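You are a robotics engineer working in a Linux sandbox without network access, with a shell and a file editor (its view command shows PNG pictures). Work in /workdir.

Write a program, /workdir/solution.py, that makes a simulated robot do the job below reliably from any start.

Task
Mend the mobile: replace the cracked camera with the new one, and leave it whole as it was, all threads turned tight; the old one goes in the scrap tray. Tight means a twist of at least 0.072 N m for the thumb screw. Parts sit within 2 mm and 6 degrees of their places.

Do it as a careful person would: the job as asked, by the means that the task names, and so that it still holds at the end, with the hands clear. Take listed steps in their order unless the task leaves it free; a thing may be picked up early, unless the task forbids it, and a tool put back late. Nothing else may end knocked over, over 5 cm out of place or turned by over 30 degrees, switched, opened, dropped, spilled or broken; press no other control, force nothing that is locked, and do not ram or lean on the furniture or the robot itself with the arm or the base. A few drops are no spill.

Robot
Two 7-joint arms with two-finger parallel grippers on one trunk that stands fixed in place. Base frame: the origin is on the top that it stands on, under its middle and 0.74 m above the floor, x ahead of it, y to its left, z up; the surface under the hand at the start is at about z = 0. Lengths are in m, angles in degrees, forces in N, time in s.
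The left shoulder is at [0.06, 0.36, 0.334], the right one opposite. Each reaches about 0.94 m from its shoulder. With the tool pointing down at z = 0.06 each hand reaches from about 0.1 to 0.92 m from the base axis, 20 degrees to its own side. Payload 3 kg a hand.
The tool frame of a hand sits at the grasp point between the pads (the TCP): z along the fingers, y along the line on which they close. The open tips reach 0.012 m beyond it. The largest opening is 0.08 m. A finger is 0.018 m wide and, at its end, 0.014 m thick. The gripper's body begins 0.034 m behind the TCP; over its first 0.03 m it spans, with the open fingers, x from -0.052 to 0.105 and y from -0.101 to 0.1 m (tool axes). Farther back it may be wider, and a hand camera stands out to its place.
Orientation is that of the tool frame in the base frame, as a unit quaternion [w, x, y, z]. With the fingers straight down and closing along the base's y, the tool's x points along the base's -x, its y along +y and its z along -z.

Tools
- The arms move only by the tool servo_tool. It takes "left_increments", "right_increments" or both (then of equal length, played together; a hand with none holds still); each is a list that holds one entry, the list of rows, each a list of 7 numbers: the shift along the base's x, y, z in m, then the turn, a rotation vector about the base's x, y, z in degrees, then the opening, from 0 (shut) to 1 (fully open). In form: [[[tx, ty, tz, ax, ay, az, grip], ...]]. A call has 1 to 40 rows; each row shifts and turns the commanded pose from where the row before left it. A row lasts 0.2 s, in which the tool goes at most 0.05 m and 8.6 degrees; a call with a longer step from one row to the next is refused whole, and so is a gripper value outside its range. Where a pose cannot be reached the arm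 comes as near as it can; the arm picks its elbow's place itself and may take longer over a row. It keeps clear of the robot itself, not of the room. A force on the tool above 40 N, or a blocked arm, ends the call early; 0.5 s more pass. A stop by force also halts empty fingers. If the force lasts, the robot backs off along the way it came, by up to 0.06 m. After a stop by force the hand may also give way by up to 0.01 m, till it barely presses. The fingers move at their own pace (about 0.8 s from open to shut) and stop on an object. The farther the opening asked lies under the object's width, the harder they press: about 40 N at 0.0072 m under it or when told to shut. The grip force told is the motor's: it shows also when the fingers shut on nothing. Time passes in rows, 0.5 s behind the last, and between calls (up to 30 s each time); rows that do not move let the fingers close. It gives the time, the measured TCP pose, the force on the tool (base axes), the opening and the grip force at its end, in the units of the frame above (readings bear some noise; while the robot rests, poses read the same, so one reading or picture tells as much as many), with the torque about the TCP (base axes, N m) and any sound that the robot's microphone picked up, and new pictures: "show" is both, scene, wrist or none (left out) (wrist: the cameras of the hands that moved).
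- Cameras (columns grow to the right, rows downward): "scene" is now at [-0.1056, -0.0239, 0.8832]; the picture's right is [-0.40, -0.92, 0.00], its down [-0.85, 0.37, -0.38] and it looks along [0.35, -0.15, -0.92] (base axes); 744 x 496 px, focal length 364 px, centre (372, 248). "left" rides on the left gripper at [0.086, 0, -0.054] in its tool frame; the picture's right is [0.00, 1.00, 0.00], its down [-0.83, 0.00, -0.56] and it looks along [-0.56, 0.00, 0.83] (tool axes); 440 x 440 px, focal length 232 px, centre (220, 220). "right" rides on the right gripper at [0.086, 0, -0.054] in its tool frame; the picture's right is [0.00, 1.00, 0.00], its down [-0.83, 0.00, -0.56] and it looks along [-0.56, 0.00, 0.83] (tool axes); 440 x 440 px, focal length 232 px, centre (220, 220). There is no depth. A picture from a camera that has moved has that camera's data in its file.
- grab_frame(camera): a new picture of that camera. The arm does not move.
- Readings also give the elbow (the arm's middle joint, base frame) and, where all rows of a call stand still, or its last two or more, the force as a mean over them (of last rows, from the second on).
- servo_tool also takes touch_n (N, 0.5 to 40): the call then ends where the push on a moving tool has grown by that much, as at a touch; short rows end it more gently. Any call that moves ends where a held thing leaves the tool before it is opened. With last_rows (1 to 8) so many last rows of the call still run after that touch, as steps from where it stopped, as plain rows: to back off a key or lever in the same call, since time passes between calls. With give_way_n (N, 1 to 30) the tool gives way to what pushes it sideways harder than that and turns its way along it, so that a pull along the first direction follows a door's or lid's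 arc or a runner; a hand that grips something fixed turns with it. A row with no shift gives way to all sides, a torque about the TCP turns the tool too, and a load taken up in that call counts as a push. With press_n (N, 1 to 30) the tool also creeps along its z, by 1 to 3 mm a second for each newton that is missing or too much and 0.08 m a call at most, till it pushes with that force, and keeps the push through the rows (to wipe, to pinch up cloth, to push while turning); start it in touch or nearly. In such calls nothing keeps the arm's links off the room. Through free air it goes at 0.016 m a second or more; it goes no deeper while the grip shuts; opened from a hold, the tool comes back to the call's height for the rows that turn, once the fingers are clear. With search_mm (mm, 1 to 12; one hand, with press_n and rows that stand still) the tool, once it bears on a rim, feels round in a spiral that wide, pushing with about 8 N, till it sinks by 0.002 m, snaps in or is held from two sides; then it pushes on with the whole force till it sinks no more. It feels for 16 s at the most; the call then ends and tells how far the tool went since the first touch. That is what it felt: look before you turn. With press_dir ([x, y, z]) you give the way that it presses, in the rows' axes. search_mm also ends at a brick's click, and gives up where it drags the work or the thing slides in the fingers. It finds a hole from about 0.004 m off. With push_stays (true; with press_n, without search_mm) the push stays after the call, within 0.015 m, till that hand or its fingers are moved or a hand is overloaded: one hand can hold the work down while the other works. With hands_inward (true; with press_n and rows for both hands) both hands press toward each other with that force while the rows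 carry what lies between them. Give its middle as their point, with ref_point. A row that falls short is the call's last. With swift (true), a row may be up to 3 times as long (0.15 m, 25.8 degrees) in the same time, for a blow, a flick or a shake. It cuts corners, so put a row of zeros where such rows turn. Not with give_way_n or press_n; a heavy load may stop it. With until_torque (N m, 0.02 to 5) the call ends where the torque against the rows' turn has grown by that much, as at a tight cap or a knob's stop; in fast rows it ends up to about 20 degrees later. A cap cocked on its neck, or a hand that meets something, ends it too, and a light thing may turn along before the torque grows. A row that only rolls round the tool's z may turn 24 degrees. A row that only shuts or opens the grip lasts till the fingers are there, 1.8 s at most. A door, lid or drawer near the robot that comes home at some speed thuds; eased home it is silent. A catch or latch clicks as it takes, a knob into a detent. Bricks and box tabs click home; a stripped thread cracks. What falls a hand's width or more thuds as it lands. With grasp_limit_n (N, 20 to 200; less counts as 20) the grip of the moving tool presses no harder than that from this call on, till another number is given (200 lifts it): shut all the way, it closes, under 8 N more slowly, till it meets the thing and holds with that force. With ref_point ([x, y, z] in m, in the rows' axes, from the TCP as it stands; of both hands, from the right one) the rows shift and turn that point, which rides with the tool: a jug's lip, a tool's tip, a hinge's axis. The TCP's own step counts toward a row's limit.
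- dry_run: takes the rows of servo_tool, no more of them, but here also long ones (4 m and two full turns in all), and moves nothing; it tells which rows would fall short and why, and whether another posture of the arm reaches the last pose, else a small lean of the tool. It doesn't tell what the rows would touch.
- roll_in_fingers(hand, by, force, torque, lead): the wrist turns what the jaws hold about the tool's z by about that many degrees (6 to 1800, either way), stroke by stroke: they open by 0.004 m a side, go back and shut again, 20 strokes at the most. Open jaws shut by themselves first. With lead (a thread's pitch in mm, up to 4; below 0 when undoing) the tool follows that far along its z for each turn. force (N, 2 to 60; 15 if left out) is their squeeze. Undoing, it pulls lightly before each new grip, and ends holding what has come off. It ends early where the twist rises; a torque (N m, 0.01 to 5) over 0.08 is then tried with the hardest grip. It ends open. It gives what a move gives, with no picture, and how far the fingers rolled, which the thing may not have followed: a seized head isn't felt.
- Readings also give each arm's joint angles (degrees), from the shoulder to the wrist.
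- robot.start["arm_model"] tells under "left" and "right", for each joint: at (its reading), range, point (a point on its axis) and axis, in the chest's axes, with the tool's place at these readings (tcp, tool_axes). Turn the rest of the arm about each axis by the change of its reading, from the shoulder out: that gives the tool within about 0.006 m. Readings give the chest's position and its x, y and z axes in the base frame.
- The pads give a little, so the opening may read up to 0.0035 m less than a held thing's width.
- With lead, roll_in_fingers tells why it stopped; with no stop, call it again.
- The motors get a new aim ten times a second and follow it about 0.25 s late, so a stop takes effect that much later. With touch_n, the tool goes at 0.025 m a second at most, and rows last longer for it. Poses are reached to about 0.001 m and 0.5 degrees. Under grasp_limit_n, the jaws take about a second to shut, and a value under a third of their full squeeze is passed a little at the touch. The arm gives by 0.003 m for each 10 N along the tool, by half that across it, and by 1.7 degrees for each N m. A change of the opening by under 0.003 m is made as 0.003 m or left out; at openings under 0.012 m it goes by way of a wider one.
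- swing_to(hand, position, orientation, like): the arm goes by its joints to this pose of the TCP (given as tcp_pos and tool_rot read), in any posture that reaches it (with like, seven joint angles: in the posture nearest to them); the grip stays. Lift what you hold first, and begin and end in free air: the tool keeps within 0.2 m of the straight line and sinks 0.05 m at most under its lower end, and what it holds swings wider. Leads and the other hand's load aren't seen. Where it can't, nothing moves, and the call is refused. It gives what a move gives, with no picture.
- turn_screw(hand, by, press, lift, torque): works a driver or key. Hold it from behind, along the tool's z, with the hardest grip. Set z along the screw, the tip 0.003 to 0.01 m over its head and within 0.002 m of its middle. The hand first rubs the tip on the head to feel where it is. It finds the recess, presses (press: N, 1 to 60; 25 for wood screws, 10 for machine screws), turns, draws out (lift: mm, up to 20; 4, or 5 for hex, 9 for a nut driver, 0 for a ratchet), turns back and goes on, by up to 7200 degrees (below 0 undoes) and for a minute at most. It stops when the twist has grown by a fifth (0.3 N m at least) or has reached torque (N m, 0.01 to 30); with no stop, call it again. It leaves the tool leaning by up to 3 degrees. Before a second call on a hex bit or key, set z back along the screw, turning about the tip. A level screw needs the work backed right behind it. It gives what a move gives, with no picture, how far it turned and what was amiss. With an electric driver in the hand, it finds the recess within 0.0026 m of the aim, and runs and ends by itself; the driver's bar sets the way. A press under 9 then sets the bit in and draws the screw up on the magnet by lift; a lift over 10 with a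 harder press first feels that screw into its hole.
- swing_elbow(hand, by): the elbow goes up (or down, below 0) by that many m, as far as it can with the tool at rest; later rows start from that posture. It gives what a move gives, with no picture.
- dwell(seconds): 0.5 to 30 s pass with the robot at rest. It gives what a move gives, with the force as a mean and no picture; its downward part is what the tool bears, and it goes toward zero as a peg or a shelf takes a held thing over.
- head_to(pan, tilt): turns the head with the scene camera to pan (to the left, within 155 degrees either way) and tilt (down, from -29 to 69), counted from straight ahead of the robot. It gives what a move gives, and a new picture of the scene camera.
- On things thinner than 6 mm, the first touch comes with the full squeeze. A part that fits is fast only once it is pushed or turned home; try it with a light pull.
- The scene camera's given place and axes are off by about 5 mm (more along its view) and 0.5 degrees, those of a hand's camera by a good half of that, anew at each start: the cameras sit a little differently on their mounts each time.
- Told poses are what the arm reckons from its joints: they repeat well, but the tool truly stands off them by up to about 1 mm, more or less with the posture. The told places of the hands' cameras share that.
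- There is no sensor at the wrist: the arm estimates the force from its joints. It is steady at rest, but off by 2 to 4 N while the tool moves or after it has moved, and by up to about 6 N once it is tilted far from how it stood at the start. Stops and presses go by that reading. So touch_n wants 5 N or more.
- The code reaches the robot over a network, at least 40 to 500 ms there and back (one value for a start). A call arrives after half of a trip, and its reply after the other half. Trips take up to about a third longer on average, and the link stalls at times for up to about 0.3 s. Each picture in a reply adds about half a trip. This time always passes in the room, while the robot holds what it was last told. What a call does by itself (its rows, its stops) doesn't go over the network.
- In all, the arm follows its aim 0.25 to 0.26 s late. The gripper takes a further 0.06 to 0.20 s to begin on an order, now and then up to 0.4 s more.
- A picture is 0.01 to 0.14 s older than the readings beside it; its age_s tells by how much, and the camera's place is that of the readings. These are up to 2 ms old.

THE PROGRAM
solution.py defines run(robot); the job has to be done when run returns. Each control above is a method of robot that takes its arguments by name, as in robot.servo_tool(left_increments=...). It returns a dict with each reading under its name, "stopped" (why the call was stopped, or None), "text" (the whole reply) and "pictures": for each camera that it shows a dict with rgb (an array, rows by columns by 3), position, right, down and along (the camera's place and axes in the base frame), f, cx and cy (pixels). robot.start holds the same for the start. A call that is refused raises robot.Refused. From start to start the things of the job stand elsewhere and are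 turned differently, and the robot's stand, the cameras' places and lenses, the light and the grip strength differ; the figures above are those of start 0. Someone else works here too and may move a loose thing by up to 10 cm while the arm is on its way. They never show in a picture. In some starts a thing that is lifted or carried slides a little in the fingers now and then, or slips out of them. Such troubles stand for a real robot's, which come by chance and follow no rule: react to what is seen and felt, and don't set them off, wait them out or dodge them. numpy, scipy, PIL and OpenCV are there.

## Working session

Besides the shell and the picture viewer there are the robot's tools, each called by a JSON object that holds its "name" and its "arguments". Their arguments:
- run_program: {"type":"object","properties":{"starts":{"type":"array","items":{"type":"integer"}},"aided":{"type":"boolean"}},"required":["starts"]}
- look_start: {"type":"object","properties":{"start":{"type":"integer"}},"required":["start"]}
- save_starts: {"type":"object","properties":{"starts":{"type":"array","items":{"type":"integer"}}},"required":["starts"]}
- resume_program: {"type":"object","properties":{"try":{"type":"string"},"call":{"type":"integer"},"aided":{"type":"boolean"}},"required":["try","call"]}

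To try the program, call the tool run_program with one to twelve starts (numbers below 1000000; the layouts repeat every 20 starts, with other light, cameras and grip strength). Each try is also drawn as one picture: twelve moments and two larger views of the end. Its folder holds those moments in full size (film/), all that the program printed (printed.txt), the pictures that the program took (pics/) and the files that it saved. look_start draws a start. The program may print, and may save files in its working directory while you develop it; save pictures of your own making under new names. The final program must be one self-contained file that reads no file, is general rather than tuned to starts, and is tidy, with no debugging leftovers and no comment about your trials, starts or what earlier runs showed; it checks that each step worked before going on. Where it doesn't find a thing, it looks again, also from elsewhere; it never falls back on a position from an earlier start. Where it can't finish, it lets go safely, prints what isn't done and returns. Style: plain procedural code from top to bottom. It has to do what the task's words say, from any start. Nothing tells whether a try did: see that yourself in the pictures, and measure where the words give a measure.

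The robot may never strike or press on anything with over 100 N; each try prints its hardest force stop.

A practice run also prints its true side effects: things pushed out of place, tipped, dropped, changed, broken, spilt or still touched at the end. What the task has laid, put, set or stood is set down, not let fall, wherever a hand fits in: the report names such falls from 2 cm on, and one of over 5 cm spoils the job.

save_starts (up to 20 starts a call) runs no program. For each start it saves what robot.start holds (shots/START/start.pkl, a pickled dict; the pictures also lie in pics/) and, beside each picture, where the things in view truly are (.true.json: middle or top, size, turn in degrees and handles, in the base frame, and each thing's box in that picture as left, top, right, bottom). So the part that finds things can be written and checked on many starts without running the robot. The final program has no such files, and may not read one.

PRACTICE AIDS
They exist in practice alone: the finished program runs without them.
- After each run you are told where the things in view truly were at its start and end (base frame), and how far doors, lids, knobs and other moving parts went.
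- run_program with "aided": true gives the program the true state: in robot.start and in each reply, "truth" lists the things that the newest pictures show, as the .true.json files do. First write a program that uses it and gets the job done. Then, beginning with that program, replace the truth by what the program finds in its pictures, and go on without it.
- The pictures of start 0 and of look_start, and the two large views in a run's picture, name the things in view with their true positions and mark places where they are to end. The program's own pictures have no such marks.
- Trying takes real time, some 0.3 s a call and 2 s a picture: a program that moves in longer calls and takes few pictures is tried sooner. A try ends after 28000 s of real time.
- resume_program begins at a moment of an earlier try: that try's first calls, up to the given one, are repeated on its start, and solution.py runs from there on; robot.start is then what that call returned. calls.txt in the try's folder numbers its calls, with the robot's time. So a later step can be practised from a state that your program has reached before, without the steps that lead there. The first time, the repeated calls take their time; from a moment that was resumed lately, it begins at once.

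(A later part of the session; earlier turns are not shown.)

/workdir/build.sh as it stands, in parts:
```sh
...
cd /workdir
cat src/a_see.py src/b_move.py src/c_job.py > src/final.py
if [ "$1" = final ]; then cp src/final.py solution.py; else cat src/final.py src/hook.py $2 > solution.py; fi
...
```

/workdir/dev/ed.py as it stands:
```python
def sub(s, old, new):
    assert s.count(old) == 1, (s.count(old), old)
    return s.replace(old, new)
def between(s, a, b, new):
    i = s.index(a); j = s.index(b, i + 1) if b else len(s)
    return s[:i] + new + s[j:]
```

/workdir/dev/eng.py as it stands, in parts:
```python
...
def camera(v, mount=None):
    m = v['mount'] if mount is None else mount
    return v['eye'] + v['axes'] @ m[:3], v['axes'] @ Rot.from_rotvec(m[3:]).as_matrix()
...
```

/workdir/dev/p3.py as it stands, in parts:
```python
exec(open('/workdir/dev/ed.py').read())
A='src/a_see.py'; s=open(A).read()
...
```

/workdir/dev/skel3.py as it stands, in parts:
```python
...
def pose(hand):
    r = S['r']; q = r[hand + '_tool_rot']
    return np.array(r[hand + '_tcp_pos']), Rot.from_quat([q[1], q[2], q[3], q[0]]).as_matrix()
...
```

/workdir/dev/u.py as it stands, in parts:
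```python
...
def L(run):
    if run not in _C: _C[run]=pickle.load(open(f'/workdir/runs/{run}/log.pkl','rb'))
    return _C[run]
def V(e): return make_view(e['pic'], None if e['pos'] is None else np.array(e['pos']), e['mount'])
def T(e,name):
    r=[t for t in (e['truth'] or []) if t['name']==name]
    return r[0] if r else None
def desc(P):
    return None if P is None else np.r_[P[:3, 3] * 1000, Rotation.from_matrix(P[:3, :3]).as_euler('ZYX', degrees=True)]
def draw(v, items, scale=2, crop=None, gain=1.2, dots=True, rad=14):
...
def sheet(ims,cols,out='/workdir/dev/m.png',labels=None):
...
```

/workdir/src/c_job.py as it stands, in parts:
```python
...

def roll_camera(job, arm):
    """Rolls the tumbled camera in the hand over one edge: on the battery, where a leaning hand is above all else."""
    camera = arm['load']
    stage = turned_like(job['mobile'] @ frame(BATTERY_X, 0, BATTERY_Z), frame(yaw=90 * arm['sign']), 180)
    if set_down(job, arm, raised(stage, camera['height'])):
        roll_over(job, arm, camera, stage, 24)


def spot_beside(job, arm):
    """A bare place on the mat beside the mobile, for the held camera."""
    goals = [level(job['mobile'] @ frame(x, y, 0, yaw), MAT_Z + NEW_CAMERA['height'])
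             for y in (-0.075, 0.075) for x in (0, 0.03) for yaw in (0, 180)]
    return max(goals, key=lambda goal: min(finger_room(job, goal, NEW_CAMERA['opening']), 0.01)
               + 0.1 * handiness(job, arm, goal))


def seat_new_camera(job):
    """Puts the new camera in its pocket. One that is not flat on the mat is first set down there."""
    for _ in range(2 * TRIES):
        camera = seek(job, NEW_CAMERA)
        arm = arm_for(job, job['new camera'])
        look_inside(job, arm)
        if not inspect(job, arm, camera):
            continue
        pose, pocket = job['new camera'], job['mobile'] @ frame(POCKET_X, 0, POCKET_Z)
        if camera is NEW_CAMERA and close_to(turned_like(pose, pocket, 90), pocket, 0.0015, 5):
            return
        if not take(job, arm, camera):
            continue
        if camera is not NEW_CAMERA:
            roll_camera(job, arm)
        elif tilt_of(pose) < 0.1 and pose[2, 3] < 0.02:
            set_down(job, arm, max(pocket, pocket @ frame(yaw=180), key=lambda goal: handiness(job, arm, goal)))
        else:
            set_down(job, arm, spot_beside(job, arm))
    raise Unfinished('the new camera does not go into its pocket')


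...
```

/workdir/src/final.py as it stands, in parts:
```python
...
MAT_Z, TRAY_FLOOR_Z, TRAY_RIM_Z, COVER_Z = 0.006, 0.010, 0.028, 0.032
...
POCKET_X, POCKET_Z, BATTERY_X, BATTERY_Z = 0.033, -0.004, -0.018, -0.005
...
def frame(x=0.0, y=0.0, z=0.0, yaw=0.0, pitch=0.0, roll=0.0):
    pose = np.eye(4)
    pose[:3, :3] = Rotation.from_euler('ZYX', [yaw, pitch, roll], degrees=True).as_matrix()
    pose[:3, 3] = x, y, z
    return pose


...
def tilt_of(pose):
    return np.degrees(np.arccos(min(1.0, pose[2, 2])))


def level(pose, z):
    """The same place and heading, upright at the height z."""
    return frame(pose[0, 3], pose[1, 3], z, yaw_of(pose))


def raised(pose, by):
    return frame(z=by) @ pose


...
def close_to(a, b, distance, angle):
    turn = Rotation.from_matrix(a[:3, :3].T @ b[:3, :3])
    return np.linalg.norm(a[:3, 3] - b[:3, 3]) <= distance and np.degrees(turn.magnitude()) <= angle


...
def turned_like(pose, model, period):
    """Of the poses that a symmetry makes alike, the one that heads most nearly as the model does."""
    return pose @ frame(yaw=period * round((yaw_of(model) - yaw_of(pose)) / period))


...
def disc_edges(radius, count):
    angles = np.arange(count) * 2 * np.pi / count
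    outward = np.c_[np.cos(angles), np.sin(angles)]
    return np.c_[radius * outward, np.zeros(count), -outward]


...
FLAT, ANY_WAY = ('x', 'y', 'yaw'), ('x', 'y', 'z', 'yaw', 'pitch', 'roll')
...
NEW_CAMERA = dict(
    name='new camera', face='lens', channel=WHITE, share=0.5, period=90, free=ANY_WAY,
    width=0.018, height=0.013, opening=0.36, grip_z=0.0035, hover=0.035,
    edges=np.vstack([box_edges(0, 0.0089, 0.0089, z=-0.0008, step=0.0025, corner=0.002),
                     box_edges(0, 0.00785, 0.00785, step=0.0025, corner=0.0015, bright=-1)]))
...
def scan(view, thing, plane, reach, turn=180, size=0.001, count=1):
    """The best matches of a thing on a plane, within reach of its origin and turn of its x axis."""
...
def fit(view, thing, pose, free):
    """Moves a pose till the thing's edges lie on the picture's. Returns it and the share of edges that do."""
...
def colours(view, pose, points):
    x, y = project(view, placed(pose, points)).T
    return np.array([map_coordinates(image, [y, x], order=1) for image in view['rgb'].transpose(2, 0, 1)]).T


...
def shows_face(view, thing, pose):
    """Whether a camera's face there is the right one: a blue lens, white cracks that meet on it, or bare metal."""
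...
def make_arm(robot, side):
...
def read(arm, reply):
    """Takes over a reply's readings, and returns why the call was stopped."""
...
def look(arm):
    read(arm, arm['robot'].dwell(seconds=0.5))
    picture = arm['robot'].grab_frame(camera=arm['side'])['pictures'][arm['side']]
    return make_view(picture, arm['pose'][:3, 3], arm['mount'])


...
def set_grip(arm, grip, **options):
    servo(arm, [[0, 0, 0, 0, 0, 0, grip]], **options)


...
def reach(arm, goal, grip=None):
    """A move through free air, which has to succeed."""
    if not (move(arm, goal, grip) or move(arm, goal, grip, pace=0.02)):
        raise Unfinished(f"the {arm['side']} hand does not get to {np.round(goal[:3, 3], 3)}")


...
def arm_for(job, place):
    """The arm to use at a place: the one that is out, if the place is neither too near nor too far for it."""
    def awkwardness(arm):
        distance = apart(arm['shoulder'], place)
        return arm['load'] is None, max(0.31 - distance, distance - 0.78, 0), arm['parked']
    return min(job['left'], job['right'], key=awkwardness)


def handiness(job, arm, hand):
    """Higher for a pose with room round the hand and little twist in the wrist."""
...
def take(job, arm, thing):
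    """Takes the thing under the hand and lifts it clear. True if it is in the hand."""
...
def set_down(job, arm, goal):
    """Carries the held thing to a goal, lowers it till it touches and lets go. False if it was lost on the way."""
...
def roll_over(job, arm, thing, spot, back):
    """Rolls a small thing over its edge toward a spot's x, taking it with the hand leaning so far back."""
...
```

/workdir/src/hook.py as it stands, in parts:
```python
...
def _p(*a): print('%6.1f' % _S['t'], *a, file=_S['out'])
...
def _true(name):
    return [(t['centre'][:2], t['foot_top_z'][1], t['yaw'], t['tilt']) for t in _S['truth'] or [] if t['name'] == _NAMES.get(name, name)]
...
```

```bash
cd /workdir && grep -v "^ *[0-9.]*   #" runs/042_start41/trace.txt | cut -c1-190; grep '!!' runs/042_start41/trace.txt | cut -c1-220
```

```text
   6.5 v0 spot survey scrap tray [249.8 -115.3 10.0 | 66.4 0.0 0.0] 0.00 true []
  12.2 v1 spot gauge_camera<survey cover [295.5 82.2 30.1 | -90.0 -0.1 -0.1] 0.99 true [([0.295, 0.08], 0.032, -90.0, 0)]
  26.8 = calibrate (array([-2.1, -0.2, -1.9]), array([-0.15, -0.06,  0.14]), '[294.7 80.0 32.0 | -90.2 0.0 0.0]')
  38.4 v5 spot gauge_camera<survey cover [293.3 81.7 33.1 | -90.0 -0.1 0.1] 1.00 true [([0.295, 0.08], 0.032, -90.0, 0)]
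  53.1 = calibrate (array([-1.4,  0.5,  1.7]), array([-0.19, -0.05,  0.04]), '[295.0 80.1 32.0 | -90.0 0.0 0.0]')
  61.7 v9 find_near look_at_screw<undo_screws cover [295.0 80.2 32.1 | -90.0 0.0 -0.1] 0.91 true [([0.295, 0.08], 0.032, -90.0, 0)]
  61.7 = look_at_screw ('8.3', [([0.295, 0.136], 0.041, -90.0, 0), ([0.295, 0.025], 0.041, -90.0, 0)])
 123.4 v10 find_near comes_free<undo_screws cover [295.6 81.0 32.1 | -89.9 0.1 -0.1] 0.70 true [([0.296, 0.081], 0.032, -90.0, 0)]
 126.7 = comes_free True
 129.7 v11 find_near look_at_screw<undo_screws cover [295.8 80.9 31.9 | -89.9 -0.1 0.0] 0.93 true [([0.296, 0.081], 0.032, -90.0, 0)]
 129.7 = look_at_screw ('8.7', [([0.295, 0.136], 0.045, 98.0, 0), ([0.296, 0.025], 0.041, -90.0, 0)])
 190.7 v12 find_near comes_free<undo_screws cover [295.1 81.1 31.9 | -89.4 -0.1 -0.0] 0.73 true [([0.295, 0.081], 0.032, -89.0, 0)]
 194.0 = comes_free True
 199.6 = free_spot [295.8 250.9 23.0 | -89.9 0.0 0.0]
 204.1 v14 spot seek<locate_cover<take_off_cover cover [294.9 80.9 32.4 | -89.4 -0.2 -0.0] 0.97 true [([0.295, 0.081], 0.032, -89.0, 0)]
 208.1 v15 find_near inspect<locate_cover<take_off_cover cover [294.9 81.0 32.1 | -89.4 -0.0 -0.0] 0.94 true [([0.295, 0.081], 0.032, -89.0, 0)]
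 208.1 = inspect (True, None, 0.017, '[294.9 81.0 32.1 | -89.4 -0.0 -0.0]')
 216.8 v16 find_near check_load<take<take_off_cover cover [295.1 80.5 57.4 | -89.4 -0.1 0.0] 0.93 true [([0.295, 0.08], 0.057, -89.0, 0)]
 216.8 = check_load (True, '[-0.4 0.0 0.8 | -179.7 0.1 -0.3]')
 222.6 v17 find_near check_load<carry<set_down cover [295.6 251.0 56.7 | -89.9 0.3 -0.1] 0.80 true [([0.296, 0.251], 0.057, -90.0, 0)]
 222.6 = check_load (True, '[-0.4 0.0 0.8 | -179.7 0.3 -0.3]')
 229.9 = release cover at [296.1 251.0 23.0 | -89.9 0.1 0.0]
 232.2 = set_down (True, '[295.8 250.9 23.0 | -89.9 0.0 0.0]')
 234.6 v18 spot seek<locate_cover<take_off_cover cover [296.1 250.5 23.4 | -89.9 -0.3 0.0] 0.99 true [([0.296, 0.251], 0.023, -90.0, 0)]
 240.0 v19 find_near inspect<locate_cover<take_off_cover cover [295.9 250.6 23.2 | -89.9 -0.1 0.0] 0.98 true [([0.296, 0.251], 0.023, -90.0, 0)]
 240.0 = inspect (True, None, 0.017, '[295.9 250.6 23.2 | -89.9 -0.1 0.0]')
 250.3 v20 spot seek<scrap_old_camera cracked camera [295.5 48.6 30.7 | -89.2 -2.5 -0.5] 0.94 true [([0.295, 0.047], 0.028, -89.0, 0)]
 253.4 v21 spot seek<scrap_old_camera scrap tray [254.6 -111.9 10.0 | 66.4 0.0 0.0] 0.00 true [([0.254, -0.112], 0.028, -114.0, 0)]
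 257.1 v22 find_near inspect<scrap_old_camera cracked camera [294.9 48.0 28.8 | -89.4 -2.0 0.2] 0.88 true [([0.295, 0.047], 0.028, -89.0, 0)]
 257.1 = inspect (True, 'cracks', 0.013, '[294.9 47.6 28.0 | -89.3 0.0 0.0]')
 263.4 = check_load (True, '[-0.1 0.0 -3.3 | 0.0 0.0 0.0]')
 266.8 = check_load (True, '[-0.1 0.0 -3.3 | 0.0 0.0 0.0]')
 267.9 = shows_tray (np.True_, '[254.6 -111.9 10.0 | 66.4 0.0 0.0]', '[254.3 -111.8 56.8 | -53.9 -0.2 -0.4]')
 269.9 = check_load (True, '[-0.1 0.0 -3.3 | 0.0 0.0 0.0]')
 277.4 = set_down (True, '[254.6 -111.9 23.0 | -53.6 0.0 0.0]')
 281.5 v24 spot seek<scrap_old_camera cracked camera [254.5 -111.3 23.9 | -54.2 -0.7 -3.6] 0.96 true [([0.254, -0.112], 0.023, -54.0, 0)]
 283.7 v25 spot seek<scrap_old_camera scrap tray [254.2 -112.8 10.0 | 66.4 0.0 0.0] 0.00 true [([0.254, -0.112], 0.028, -114.0, 0)]
 286.4 v26 spot seek<seat_new_camera new camera None 0.69 true [([0.162, -0.102], 0.019, -5.0, 0)]
 291.7 v27 spot seek<seat_new_camera new camera None 0.62 true [([0.162, -0.102], 0.019, -5.0, 0)]
 295.4 v28 spot seek<seat_new_camera new camera None 0.79 true [([0.162, -0.102], 0.019, -5.0, 0)]
 300.4 v29 spot seek<seat_new_camera new camera None 0.62 true [([0.162, -0.102], 0.019, -5.0, 0)]
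 305.5 v30 spot seek<seat_new_camera new camera None 0.98 true [([0.162, -0.102], 0.019, -5.0, 0)]
 311.2 v31 spot seek<seat_new_camera new camera [163.7 -99.3 22.5 | -5.7 -0.6 0.1] 0.81 true [([0.162, -0.102], 0.019, -5.0, 0)]
 314.2 v32 match look_inside<seat_new_camera open mobile [294.8 80.4 32.0 | -89.4 0.0 0.0] 0.95 true [([0.295, 0.081], 0.029, -89.0, 0)]
 314.2 = look_inside [294.9 80.3 32.0 | -89.4 0.0 0.0]
 319.2 v33 find_near inspect<seat_new_camera new camera [160.6 -101.8 18.2 | -5.7 3.3 0.3] 0.88 true [([0.162, -0.102], 0.019, -5.0, 0)]
 321.3 v34 find_near inspect<seat_new_camera new camera [160.1 -101.8 17.6 | -5.9 4.4 0.2] 0.85 true [([0.162, -0.102], 0.019, -5.0, 0)]
 321.3 = inspect (True, 'lens', 0.013, '[161.7 -101.9 19.0 | -5.8 0.0 0.0]')
 328.2 = check_load (True, '[-0.3 0.0 -3.2 | 0.0 0.0 0.0]')
 332.4 = check_load (True, '[-0.3 0.0 -3.2 | 0.0 0.0 0.0]')
 339.2 = set_down (True, '[295.3 47.3 28.0 | -89.4 0.0 0.0]')
 342.3 v35 spot seek<seat_new_camera new camera [295.0 48.9 30.1 | -89.1 -2.6 0.3] 1.00 true [([0.295, 0.048], 0.028, 91.0, 0)]
 344.8 v36 match look_inside<seat_new_camera open mobile [295.0 80.5 32.0 | -89.4 0.0 0.0] 0.92 true [([0.295, 0.081], 0.029, -89.0, 0)]
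 344.8 = look_inside [295.1 80.4 32.0 | -89.4 0.0 0.0]
 347.2 v37 find_near inspect<seat_new_camera new camera [294.7 48.6 28.5 | -89.7 -1.7 -0.2] 0.87 true [([0.295, 0.048], 0.028, 91.0, 0)]
 347.2 = inspect (True, 'lens', 0.013, '[294.7 48.4 28.0 | -89.7 0.0 0.0]')
 356.9 v38 match look_inside<put_on_cover open mobile [295.0 81.0 32.0 | -89.3 0.0 0.0] 0.72 true [([0.295, 0.081], 0.029, -89.0, 0)]
 356.9 = look_inside [295.0 80.8 32.0 | -89.3 0.0 0.0]
 360.5 v39 spot seek<locate_cover<put_on_cover cover [296.2 250.7 23.4 | -89.9 -0.3 0.0] 0.99 true [([0.296, 0.251], 0.023, -90.0, 0)]
 365.8 v40 find_near inspect<locate_cover<put_on_cover cover [295.9 250.7 23.3 | -89.9 -0.1 0.1] 0.98 true [([0.296, 0.251], 0.023, -90.0, 0)]
 365.8 = inspect (True, None, 0.017, '[295.9 250.7 23.3 | -89.9 -0.1 0.1]')
 375.2 v41 find_near check_load<take<put_on_cover cover [295.5 251.0 57.1 | -89.9 0.0 0.1] 0.79 true [([0.296, 0.251], 0.057, -90.0, 0)]
 375.2 = check_load (True, '[0.0 0.1 0.6 | 179.8 0.1 0.0]')
 380.8 v42 find_near check_load<carry<lower_cover cover [295.1 80.8 56.8 | -89.3 -0.4 0.1] 0.93 true [([0.295, 0.08], 0.057, -89.0, 0)]
 380.8 = check_load (True, '[-0.0 0.1 0.5 | 179.8 0.0 -0.1]')
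 385.2 v43 find_near check_load<lower_cover<put_on_cover cover [295.2 81.0 44.3 | -89.2 0.1 0.2] 0.93 true [([0.295, 0.081], 0.045, -89.0, 0)]
 385.2 = check_load (True, '[-0.0 0.1 0.5 | 179.8 0.0 -0.1]')
 397.5 = line_up ('[295.0 80.8 40.0 | -89.3 0.0 0.0]', '[295.1 80.7 39.7 | -89.1 -0.1 -0.1]', '[-0.0 -0.1 0.5 | 179.9 0.0 -0.1]')
 397.5 = release cover at [295.1 80.7 39.7 | -89.1 -0.1 -0.1]
 402.0 v45 spot seek<locate_cover<put_on_cover cover [294.8 80.6 32.2 | -89.3 -0.2 -0.0] 0.97 true [([0.295, 0.081], 0.032, -89.0, 0)]
 406.0 v46 find_near inspect<locate_cover<put_on_cover cover [294.7 80.6 32.0 | -89.3 -0.1 0.1] 0.94 true [([0.295, 0.081], 0.032, -89.0, 0)]
 406.0 = inspect (True, None, 0.017, '[294.7 80.6 32.0 | -89.3 -0.1 0.1]')
 411.2 v47 find_near look_at_screw<put_back_screws cover [294.8 80.6 32.1 | -89.2 0.0 -0.1] 0.91 true [([0.295, 0.081], 0.032, -89.0, 0)]
 411.2 = look_at_screw ('12.8', [([0.294, 0.136], 0.045, 99.0, 0), ([0.296, 0.025], 0.045, 96.0, 0)])
 414.9 v48 find_near look_at_screw<put_back_screws cover [295.2 80.6 31.8 | -89.3 -0.0 -0.1] 0.93 true [([0.295, 0.081], 0.032, -89.0, 0)]
 414.9 = look_at_screw ('12.9', [([0.294, 0.136], 0.045, 99.0, 0), ([0.296, 0.025], 0.045, 96.0, 0)])
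 418.0 v49 find_near look_at_screw<do_up_screws cover [295.1 80.5 31.9 | -89.3 -0.0 -0.1] 0.93 true [([0.295, 0.081], 0.032, -89.0, 0)]
 418.0 = look_at_screw ('13.0', [([0.294, 0.136], 0.045, 99.0, 0), ([0.296, 0.025], 0.045, 96.0, 0)])
 499.0 v50 find_near look_at_screw<do_up_screws cover [295.4 80.6 32.0 | -90.8 -0.1 -0.1] 0.93 true [([0.295, 0.08], 0.032, -91.0, 0)]
 499.0 = look_at_screw ('8.3', [([0.296, 0.136], 0.045, 98.0, 0), ([0.294, 0.025], 0.041, 93.0, 0)])
 502.2 v51 find_near look_at_screw<do_up_screws cover [295.4 80.5 32.0 | -90.8 0.0 -0.0] 0.92 true [([0.295, 0.08], 0.032, -91.0, 0)]
 502.2 = look_at_screw ('12.3', [([0.296, 0.136], 0.045, 98.0, 0), ([0.294, 0.025], 0.041, 93.0, 0)])
 584.0 v52 find_near look_at_screw<do_up_screws cover [295.0 80.6 32.0 | -90.5 -0.1 -0.2] 0.91 true [([0.295, 0.081], 0.032, -91.0, 0)]
 584.0 = look_at_screw ('7.9', [([0.295, 0.136], 0.041, 94.0, 0), ([0.294, 0.025], 0.041, 94.0, 0)])
 229.9   #104 move<set_down<take_off_cover r [0.2961, 0.2514, 0.0222] w 0.0573 F [-0.8, -0.4, 0.8] J [68, 45, 1, 100, -1, 35, -20] !! stopped in row 25 (right hand): the force on the tool changed by as much as was asked;
 275.2   #139 move<set_down<put_in_tray l [0.2542, -0.1114, 0.0264] w 0.017 F [-0.7, 0.8, 0.4] J [76, 29, -7, 133, 12, 18, 5] !! stopped in row 20 (left hand): the force on the tool changed by as much as was asked; the c
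 337.1   #185 move<set_down<seat_new_camera l [0.2955, 0.0468, 0.0331] w 0.017 F [-0.3, 0.5, 1.0] J [57, 18, -2, 155, 7, 8, -42] !! stopped in row 17 (left hand): the force on the tool changed by as much as was asked; th
 491.3   #270 tighten<do_up_screws r [0.2947, 0.0252, 0.0456] w 0.0244 F [1.1, -0.6, 0.8] J [48, 20, 8, 145, -10, 15, -83] !! the twist at the wrist rose to the torque asked for >> fingers rolled: 65.0 strokes: 3
 576.1   #290 tighten<do_up_screws r [0.2964, 0.1358, 0.0452] w 0.0233 F [-1.1, -0.7, 0.6] J [50, 31, 13, 126, -16, 25, -76] !! the twist at the wrist rose to the torque asked for >> fingers rolled: 64.0 strokes: 3
```

```bash
cd /workdir && grep "^ *[0-9.]*   #" runs/042_start41/trace.txt | awk '$1>320 && $1<341' | cut -c1-170; python3 - <<'E'
exec(open('/workdir/dev/u.py').read())
Lg=L('042_start41')
m={e['hand']:e['mount'] for e in Lg}
open('/workdir/dev/state41.py','w').write(f"""MOUNT=np.array({m['right'].tolist()})
MOUNT_L=np.array({m['left'].tolist()})
def _job(robot):
    job = dict(robot=robot, left=make_arm(robot, 'left'), right=make_arm(robot, 'right'))
    job['left'].update(mount=MOUNT_L, parked=job['left']['pose'][2,3] > 0.4)
    job['right'].update(mount=MOUNT, parked=job['right']['pose'][2,3] > 0.4)
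    job['mobile'] = frame(0.2949, 0.0803, COVER_Z, -89.4)
    job['cover'] = frame(0.2959, 0.2506, 0.0232, -89.9)
    job['back'] = 0.5
    job['scrap tray'] = frame(0.2542, -0.1128, TRAY_FLOOR_Z, 66.4)
    job['cracked camera'] = frame(0.2545, -0.1113, 0.0239, -54.2)
    job['new camera'] = frame(0.1617, -0.1019, 0.019, -5.8)
    return job
""")
E
```

```text
 320.2   #174 move<reach<travel l [0.1619, -0.1022, 0.058] w 0.0285 F [1.0, 1.2, 1.0] J [58, 21, 16, 141, -18, 20, -95] 
 322.3   #177 move<reach<take l [0.1622, -0.102, 0.0435] w 0.0285 F [0.6, 0.6, -0.1] J [59, 23, 15, 140, -19, 18, -94] 
 324.1   #178 move<take<seat_new_camera l [0.1613, -0.1021, 0.0222] w 0.0285 F [-0.5, 0.2, 0.3] J [62, 27, 12, 139, -22, 16, -92] 
 325.2   #179 set_grip<take<seat_new_camera l [0.1614, -0.1022, 0.0222] w 0.017 F [-0.5, 0.1, 0.2] J [62, 27, 12, 139, -22, 16, -92] 
 327.2   #180 move<take<seat_new_camera l [0.1615, -0.1018, 0.0567] w 0.017 F [-0.4, 0.5, -1.0] J [60, 21, 15, 141, -17, 19, -96] 
 331.4   #182 move<carry<set_down l [0.2954, 0.0468, 0.0565] w 0.017 F [-0.3, -1.0, 1.7] J [56, 13, -3, 156, 3, 11, -38] 
 333.2   #184 move<set_down<seat_new_camera l [0.2953, 0.0476, 0.0543] w 0.017 F [-0.4, -0.7, 1.6] J [56, 13, -3, 156, 3, 10, -38] 
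 337.1   #185 move<set_down<seat_new_camera l [0.2955, 0.0468, 0.0331] w 0.017 F [-0.3, 0.5, 1.0] J [57, 18, -2, 155, 7, 8, -42] !! stopped in row 17 (left hand): the for
 338.0   #186 set_grip<release<release l [0.2955, 0.0468, 0.033] w 0.0292 F [-0.2, 0.4, 0.9] J [57, 18, -2, 155, 7, 8, -42] 
 339.2   #187 move<release<release l [0.2952, 0.0476, 0.0683] w 0.0292 F [-0.4, 0.8, 0.5] J [58, 10, -4, 157, 4, 13, -40] 
 339.9   #188 move<reach<rise_to l [0.2952, 0.0476, 0.0749] w 0.0292 F [-0.4, 0.6, 0.3] J [58, 9, -5, 157, 4, 14, -39] 
```

```bash
cd /workdir && python3 - <<'E'
exec(open('dev/ed.py').read())
s=open('src/c_job.py').read()
s=between(s,"def roll_camera","def spot_beside",'''def roll_camera(job, arm, camera):
    """Rolls the tumbled new camera over one edge: on the battery, where a leaning hand is above all else."""
    stage = turned_like(job['mobile'] @ frame(BATTERY_X, 0, BATTERY_Z), frame(yaw=90 * arm['sign']), 180)
    spot = turned_like(raised(job['new camera'], -camera['height']), stage, camera['period'])
    if close_to(spot, stage, 0.008, 15):
        roll_over(job, arm, camera, level(spot, stage[2, 3]), 24)
    elif take(job, arm, camera) and set_down(job, arm, raised(stage, camera['height'])):
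        roll_over(job, arm, camera, stage, 24)


''')
s=sub(s,"""        if camera is NEW_CAMERA and close_to(turned_like(pose, pocket, 90), pocket, 0.0015, 5):
            return
        if not take(job, arm, camera):
            continue
        if camera is not NEW_CAMERA:
            roll_camera(job, arm)
        elif tilt_of(pose) < 0.1 and pose[2, 3] < 0.02:
            set_down(job, arm, max(pocket, pocket @ frame(yaw=180), key=lambda goal: handiness(job, arm, goal)))
        else:
            set_down(job, arm, spot_beside(job, arm))
""","""        if camera is not NEW_CAMERA:
            roll_camera(job, arm, camera)
        elif close_to(turned_like(pose, pocket, 90), pocket, 0.0015, 5):
            return
        elif take(job, arm, camera):
            pocket = max(pocket, pocket @ frame(yaw=180), key=lambda goal: handiness(job, arm, goal))
            set_down(job, arm, pocket if tilt_of(pose) < 0.1 and pose[2, 3] < 0.02 else spot_beside(job, arm))
""")
open('src/c_job.py','w').write(s)
E
cat > dev/x_cam.py <<'E'
def _drop(job, arm, x, y, z, yaw, pitch, roll=0):
    reach(arm, frame(x, y, 0.075, yaw))
    reach(arm, frame(x, y, z, yaw, pitch, roll))
    set_grip(arm, 0.6)
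    arm['load'] = None
    reach(arm, level(arm['pose'], 0.1))
    look(arm)
    job['new camera'] = frame(x, y, 0.05)
    _p('THROWN', _true('new camera'))
def _run(robot):
    job = _job(robot)
    arm = job['left']; arm['grip'] = 0
    try:
        _drop(job, arm, *FIRST)
        seat_new_camera(job)
        _p('SEATED', _true('new camera'))
        for case in CASES:
            arm = arm_for(job, job['new camera'])
            assert take(job, arm, NEW_CAMERA)
            _drop(job, arm, *case)
            seat_new_camera(job)
            _p('SEATED', _true('new camera'))
        print('done')
    except Unfinished as e:
        print('unfinished', e)
E
cat > dev/p.py <<'E'
FIRST = (0.22, -0.01, 0.05, -90, 45)
CASES = []
E
cat dev/state41.py dev/x_cam.py dev/p.py > dev/x.py && ./build.sh hook dev/x.py
```

```text
1341 solution.py
```

{"name": "resume_program", "arguments": {"try": "042_start41", "call": 181, "aided": true}}

```text
start 41: the program ran to its end; ended at 521 s after 119 calls; force stops 0; side effects: none; picture: runs/043_start41/film.png
truly, at the start (base frame, m): new camera middle [0.162, -0.102, 0.013], turned -5.0 degrees; yellow back cover middle [0.295, 0.08, 0.023], turned -90.0 degrees; scrap top [0.254, -0.112, 0.01], turned -114.0 degrees; rugged mobile leaflet middle [0.578, 0.106, 0.133], turned -89.0 degrees; scrap tray middle [0.254, -0.112, 0.017], turned -114.0 degrees; rugged mobile middle [0.295, 0.08, 0.018], turned -90.0 degrees; teal work mat middle [0.31, 0.08, 0.008], turned -90.0 degrees
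truly, at the end (base frame, m): thick phone battery middle [0.295, 0.098, 0.021], turned -89.0 degrees; new camera middle [0.295, 0.094, 0.034], turned 179.0 degrees; yellow back cover middle [0.296, 0.251, 0.015], turned -90.0 degrees; cracked camera middle [0.254, -0.112, 0.017], turned -54.0 degrees; scrap top [0.254, -0.112, 0.01], turned -114.0 degrees; scrap tray middle [0.254, -0.112, 0.017], turned -114.0 degrees; rugged mobile middle [0.295, 0.081, 0.018], turned -89.0 degrees; teal work mat middle [0.31, 0.08, 0.008], turned -90.0 degrees; rugged mobile leaflet middle [0.578, 0.106, 0.133], turned -89.0 degrees
unfinished the new camera is nowhere to be seen
```

```bash
cd /workdir && grep -v "^ *[0-9.]*   #" runs/043_start41/trace.txt | cut -c1-200; grep '!!' runs/043_start41/trace.txt | cut -c1-200
```

```text
 337.2 THROWN [([0.237, 0.001], 0.024, 73.0, 90)]
 339.4 v1 spot seek<seat_new_camera new camera None 0.73 true [([0.237, 0.001], 0.024, 73.0, 90)]
 344.0 v2 spot seek<seat_new_camera new camera None 0.83 true [([0.237, 0.001], 0.024, 73.0, 90)]
 349.5 v3 spot seek<seat_new_camera new camera None 0.81 true [([0.237, 0.001], 0.024, 73.0, 90)]
 353.3 v4 spot seek<seat_new_camera new camera None 0.65 true [([0.237, 0.001], 0.024, 73.0, 90)]
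 358.3 v5 spot seek<seat_new_camera new camera None 0.98 true [([0.237, 0.001], 0.024, 73.0, 90)]
 362.0 v6 spot seek<seat_new_camera new camera None 0.79 true [([0.237, 0.001], 0.024, 73.0, 90)]
 367.2 v7 spot seek<seat_new_camera new camera None 1.00 true [([0.237, 0.001], 0.024, 73.0, 90)]
 377.5 v8 spot seek<seat_new_camera new camera None 0.71 true [([0.237, 0.001], 0.024, 73.0, 90)]
 382.7 v9 spot seek<seat_new_camera new camera None 0.58 true [([0.237, 0.001], 0.024, 73.0, 90)]
 387.7 v10 spot seek<seat_new_camera new camera None 0.67 true [([0.237, 0.001], 0.024, 73.0, 90)]
 404.1 v11 spot seek<seat_new_camera new camera None 0.73 true [([0.237, 0.001], 0.024, 73.0, 90)]
 404.1 v1 spot seek<seat_new_camera new camera [236.8 -3.3 14.0 | -20.3 10.8 -11.1] 1.00 true [([0.237, 0.001], 0.024, 73.0, 90)]
 409.0 v12 match look_inside<seat_new_camera open mobile [294.8 80.5 32.0 | -89.4 0.0 0.0] 0.94 true [([0.295, 0.081], 0.029, -89.0, 0)]
 409.0 = look_inside [294.9 80.4 32.0 | -89.4 0.0 0.0]
 414.3 v13 find_near inspect<seat_new_camera new camera [237.7 1.4 24.6 | -17.4 -1.9 0.2] 0.98 true [([0.237, 0.001], 0.024, 73.0, 90)]
 416.3 v14 find_near inspect<seat_new_camera new camera [237.8 1.1 24.6 | -17.6 -2.3 1.7] 0.98 true [([0.237, 0.001], 0.024, 73.0, 90)]
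 416.3 = inspect (True, 'metal', 0.018, '[237.4 1.2 24.0 | -16.9 0.0 0.0]')
 422.8 = check_load (True, '[1.0 0.0 -3.5 | 0.0 0.0 0.0]')
 427.2 = check_load (True, '[1.0 0.0 -3.5 | 0.0 0.0 0.0]')
 433.2 = set_down (True, '[294.7 98.4 45.0 | -89.4 0.0 0.0]')
 438.6 = take_leaning ('[294.7 98.4 27.0 | -89.4 0.0 0.0]', '[295.1 101.9 41.9 | -89.0 -24.3 -0.6]', 0.0174)
 450.6 v15 spot seek<seat_new_camera new camera None 0.60 true [([0.295, 0.094], 0.04, 179.0, 0)]
 455.8 v16 spot seek<seat_new_camera new camera None 0.62 true [([0.295, 0.094], 0.04, 179.0, 0)]
 461.3 v17 spot seek<seat_new_camera new camera None 0.63 true [([0.295, 0.094], 0.04, 179.0, 0)]
 466.4 v18 spot seek<seat_new_camera new camera None 0.73 true [([0.295, 0.094], 0.04, 179.0, 0)]
 476.7 v19 spot seek<seat_new_camera new camera None 0.69 true [([0.295, 0.094], 0.04, 179.0, 0)]
 481.7 v20 spot seek<seat_new_camera new camera None 0.69 true [([0.295, 0.094], 0.04, 179.0, 0)]
 486.7 v21 spot seek<seat_new_camera new camera None 1.00 true [([0.295, 0.094], 0.04, 179.0, 0)]
 491.4 v22 spot seek<seat_new_camera new camera None 0.77 true [([0.295, 0.094], 0.04, 179.0, 0)]
 509.0 v23 spot seek<seat_new_camera new camera None 0.71 true [([0.295, 0.094], 0.04, 179.0, 0)]
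 515.0 v24 spot seek<seat_new_camera new camera None 1.00 true [([0.295, 0.094], 0.04, 179.0, 0)]
 520.4 v25 spot seek<seat_new_camera new camera None 0.46 true [([0.295, 0.094], 0.04, 179.0, 0)]
 520.4 v15 spot seek<seat_new_camera new camera None 0.93 true [([0.295, 0.094], 0.04, 179.0, 0)]
 520.4 v15 spot seek<seat_new_camera new camera None 0.98 true [([0.295, 0.094], 0.04, 179.0, 0)]
 520.4 v16 spot seek<seat_new_camera new camera None 0.93 true [([0.295, 0.094], 0.04, 179.0, 0)]
 520.4 v16 spot seek<seat_new_camera new camera None 0.81 true [([0.295, 0.094], 0.04, 179.0, 0)]
 520.4 v17 spot seek<seat_new_camera new camera None 0.90 true [([0.295, 0.094], 0.04, 179.0, 0)]
 520.4 v17 spot seek<seat_new_camera new camera None 0.83 true [([0.295, 0.094], 0.04, 179.0, 0)]
 520.4 v18 spot seek<seat_new_camera new camera None 0.90 true [([0.295, 0.094], 0.04, 179.0, 0)]
 520.4 v18 spot seek<seat_new_camera new camera None 0.79 true [([0.295, 0.094], 0.04, 179.0, 0)]
 520.4 v19 spot seek<seat_new_camera new camera None 0.83 true [([0.295, 0.094], 0.04, 179.0, 0)]
 520.4 v19 spot seek<seat_new_camera new camera None 0.83 true [([0.295, 0.094], 0.04, 179.0, 0)]
 520.4 v20 spot seek<seat_new_camera new camera None 0.86 true [([0.295, 0.094], 0.04, 179.0, 0)]
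 520.4 v20 spot seek<seat_new_camera new camera None 0.77 true [([0.295, 0.094], 0.04, 179.0, 0)]
 520.4 v21 spot seek<seat_new_camera new camera None 0.86 true [([0.295, 0.094], 0.04, 179.0, 0)]
 520.4 v21 spot seek<seat_new_camera new camera None 1.00 true [([0.295, 0.094], 0.04, 179.0, 0)]
 520.4 v22 spot seek<seat_new_camera new camera None 0.83 true [([0.295, 0.094], 0.04, 179.0, 0)]
 520.4 v22 spot seek<seat_new_camera new camera None 0.75 true [([0.295, 0.094], 0.04, 179.0, 0)]
 520.4 v23 spot seek<seat_new_camera new camera None 0.79 true [([0.295, 0.094], 0.04, 179.0, 0)]
 520.4 v23 spot seek<seat_new_camera new camera None 0.75 true [([0.295, 0.094], 0.04, 179.0, 0)]
 520.4 v24 spot seek<seat_new_camera new camera None 0.52 true [([0.295, 0.094], 0.04, 179.0, 0)]
 520.4 v24 spot seek<seat_new_camera new camera None 0.58 true [([0.295, 0.094], 0.04, 179.0, 0)]
 520.4 v25 spot seek<seat_new_camera new camera None 0.55 true [([0.295, 0.094], 0.04, 179.0, 0)]
 520.4 v25 spot seek<seat_new_camera new camera None 0.54 true [([0.295, 0.094], 0.04, 179.0, 0)]
 431.1   #66 move<set_down<roll_camera l [0.294, 0.0999, 0.0484] w 0.017 F [1.3, 0.0, 1.2] J [20, 12, 20, 162, -32, 8, -19] !! stopped in row 13 (left hand): the force on the tool changed by as much a
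```

```bash
cd /workdir && cat > dev/t23.py <<'E'
exec(open('/workdir/dev/u.py').read())
Lg=L('043_start41')
ims=[]
for i in (15,16,17,18):
    e=Lg[i]; v=V(e); t=T(e,'new camera')
    P=frame(*t['centre'][:2],t['foot_top_z'][1],t['yaw'])
    p,seen=fit(v,NEW_CAMERA,fit(v,NEW_CAMERA,P,FLAT+('z',))[0],ANY_WAY)
    ring = disc_edges(0.001, 24)[:, :3]
    glass = colours(v, p, np.vstack([5.2 * ring, 6 * ring])).mean(0)
    lens = colours(v, p, np.vstack([ring, 1.8 * ring, 2.6 * ring])).mean(0) - glass
    print(i,desc(p),seen,shows_face(v,NEW_CAMERA,p),glass,lens)
    around=frame(0.2374,0.0012,0.024) if i<17 else P
    for z in (0,0.012,0.021):
        print('  ',z,[(round(s,2),np.round(q[:2,3]*1000).tolist()) for s,q in scan(v,NEW_CAMERA,level(around,MAT_Z+0.013+z),0.16,count=8)])
    ims.append(draw(v,[(NEW_CAMERA,P)],scale=4,crop=55,dots=False))
sheet(ims,4)
E
python3 dev/t23.py | cut -c1-260
```

```text
15 [294.73  96.08  44.55 176.41  -2.21   0.47] 0.75 True [0.03 0.03 0.04 0.03] [-0.01  0.02  0.2  -0.01]
   0 [(0.3, [298.0, 137.0]), (0.29, [290.0, 137.0]), (0.27, [307.0, 137.0]), (0.26, [241.0, -78.0]), (0.26, [183.0, 0.0]), (0.26, [281.0, 137.0]), (0.25, [253.0, -119.0]), (0.23, [291.0, 76.0])]
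   0.012 [(0.4, [255.0, -98.0]), (0.27, [307.0, 135.0]), (0.25, [245.0, -60.0]), (0.24, [216.0, -114.0]), (0.23, [192.0, 14.0]), (0.23, [192.0, 108.0]), (0.23, [192.0, 125.0]), (0.23, [317.0, 146.0])]
   0.021 [(0.37, [257.0, -82.0]), (0.31, [288.0, 119.0]), (0.24, [221.0, -97.0]), (0.24, [198.0, 24.0]), (0.24, [301.0, 91.0]), (0.24, [282.0, 137.0]), (0.24, [198.0, 112.0]), (0.24, [306.0, 137.0])]
16 [297.1   93.22  37.62 178.86  12.     2.67] 0.8269230769230769 True [0.08 0.09 0.1  0.08] [-0.02  0.03  0.24 -0.02]
   0 [(0.27, [274.0, 132.0]), (0.26, [289.0, 90.0]), (0.25, [275.0, 29.0]), (0.24, [289.0, 97.0]), (0.24, [274.0, 115.0]), (0.22, [258.0, 36.0]), (0.22, [296.0, 133.0]), (0.22, [257.0, 127.0])]
   0.012 [(0.27, [289.0, 131.0]), (0.25, [270.0, 114.0]), (0.25, [307.0, 27.0]), (0.25, [298.0, 131.0]), (0.25, [301.0, 93.0]), (0.24, [270.0, 89.0]), (0.24, [286.0, 114.0]), (0.23, [253.0, 108.0])]
   0.021 [(0.38, [295.0, 93.0]), (0.28, [255.0, 103.0]), (0.27, [272.0, 113.0]), (0.25, [295.0, 101.0]), (0.25, [250.0, 109.0]), (0.24, [301.0, 136.0]), (0.24, [294.0, 138.0]), (0.24, [302.0, 33.0])]
17 [296.46  91.77  37.38 177.67  -0.49   1.91] 0.7115384615384616 True [0.07 0.07 0.08 0.07] [-0.02  0.02  0.24 -0.02]
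   0 [(0.33, [275.0, 136.0]), (0.29, [303.0, 137.0]), (0.29, [286.0, 136.0]), (0.28, [295.0, 137.0]), (0.27, [308.0, 78.0]), (0.25, [311.0, 137.0]), (0.23, [280.0, 120.0]), (0.23, [308.0, 87.0])]
   0.012 [(0.29, [273.0, 138.0]), (0.29, [278.0, 115.0]), (0.29, [290.0, 138.0]), (0.28, [244.0, -60.0]), (0.27, [282.0, 138.0]), (0.25, [299.0, 138.0]), (0.24, [301.0, 107.0]), (0.24, [184.0, 61.0])]
   0.021 [(0.27, [276.0, 118.0]), (0.26, [284.0, 118.0]), (0.24, [245.0, -47.0]), (0.24, [297.0, 134.0]), (0.23, [188.0, 84.0]), (0.23, [188.0, 108.0]), (0.22, [276.0, 101.0]), (0.22, [188.0, 43.0])]
18 [295.06  93.88  40.27 178.66   2.04   0.4 ] 0.7884615384615384 True [0.03 0.03 0.04 0.03] [-0.01  0.02  0.23 -0.01]
   0 [(0.23, [317.0, 197.0]), (0.23, [300.0, 88.0]), (0.22, [451.0, 206.0]), (0.21, [292.0, 132.0]), (0.21, [299.0, 133.0]), (0.21, [451.0, 213.0]), (0.21, [280.0, 114.0]), (0.2, [304.0, 115.0])]
   0.012 [(0.24, [308.0, 131.0]), (0.23, [299.0, 132.0]), (0.23, [318.0, 141.0]), (0.23, [315.0, 193.0]), (0.23, [292.0, 131.0]), (0.22, [382.0, 201.0]), (0.21, [287.0, 115.0]), (0.2, [440.0, 109.0])]
   0.021 [(0.24, [314.0, 189.0]), (0.24, [300.0, 131.0]), (0.23, [377.0, 198.0]), (0.23, [288.0, 115.0]), (0.23, [292.0, 130.0]), (0.23, [289.0, 98.0]), (0.22, [295.0, 87.0]), (0.22, [316.0, 139.0])]
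```

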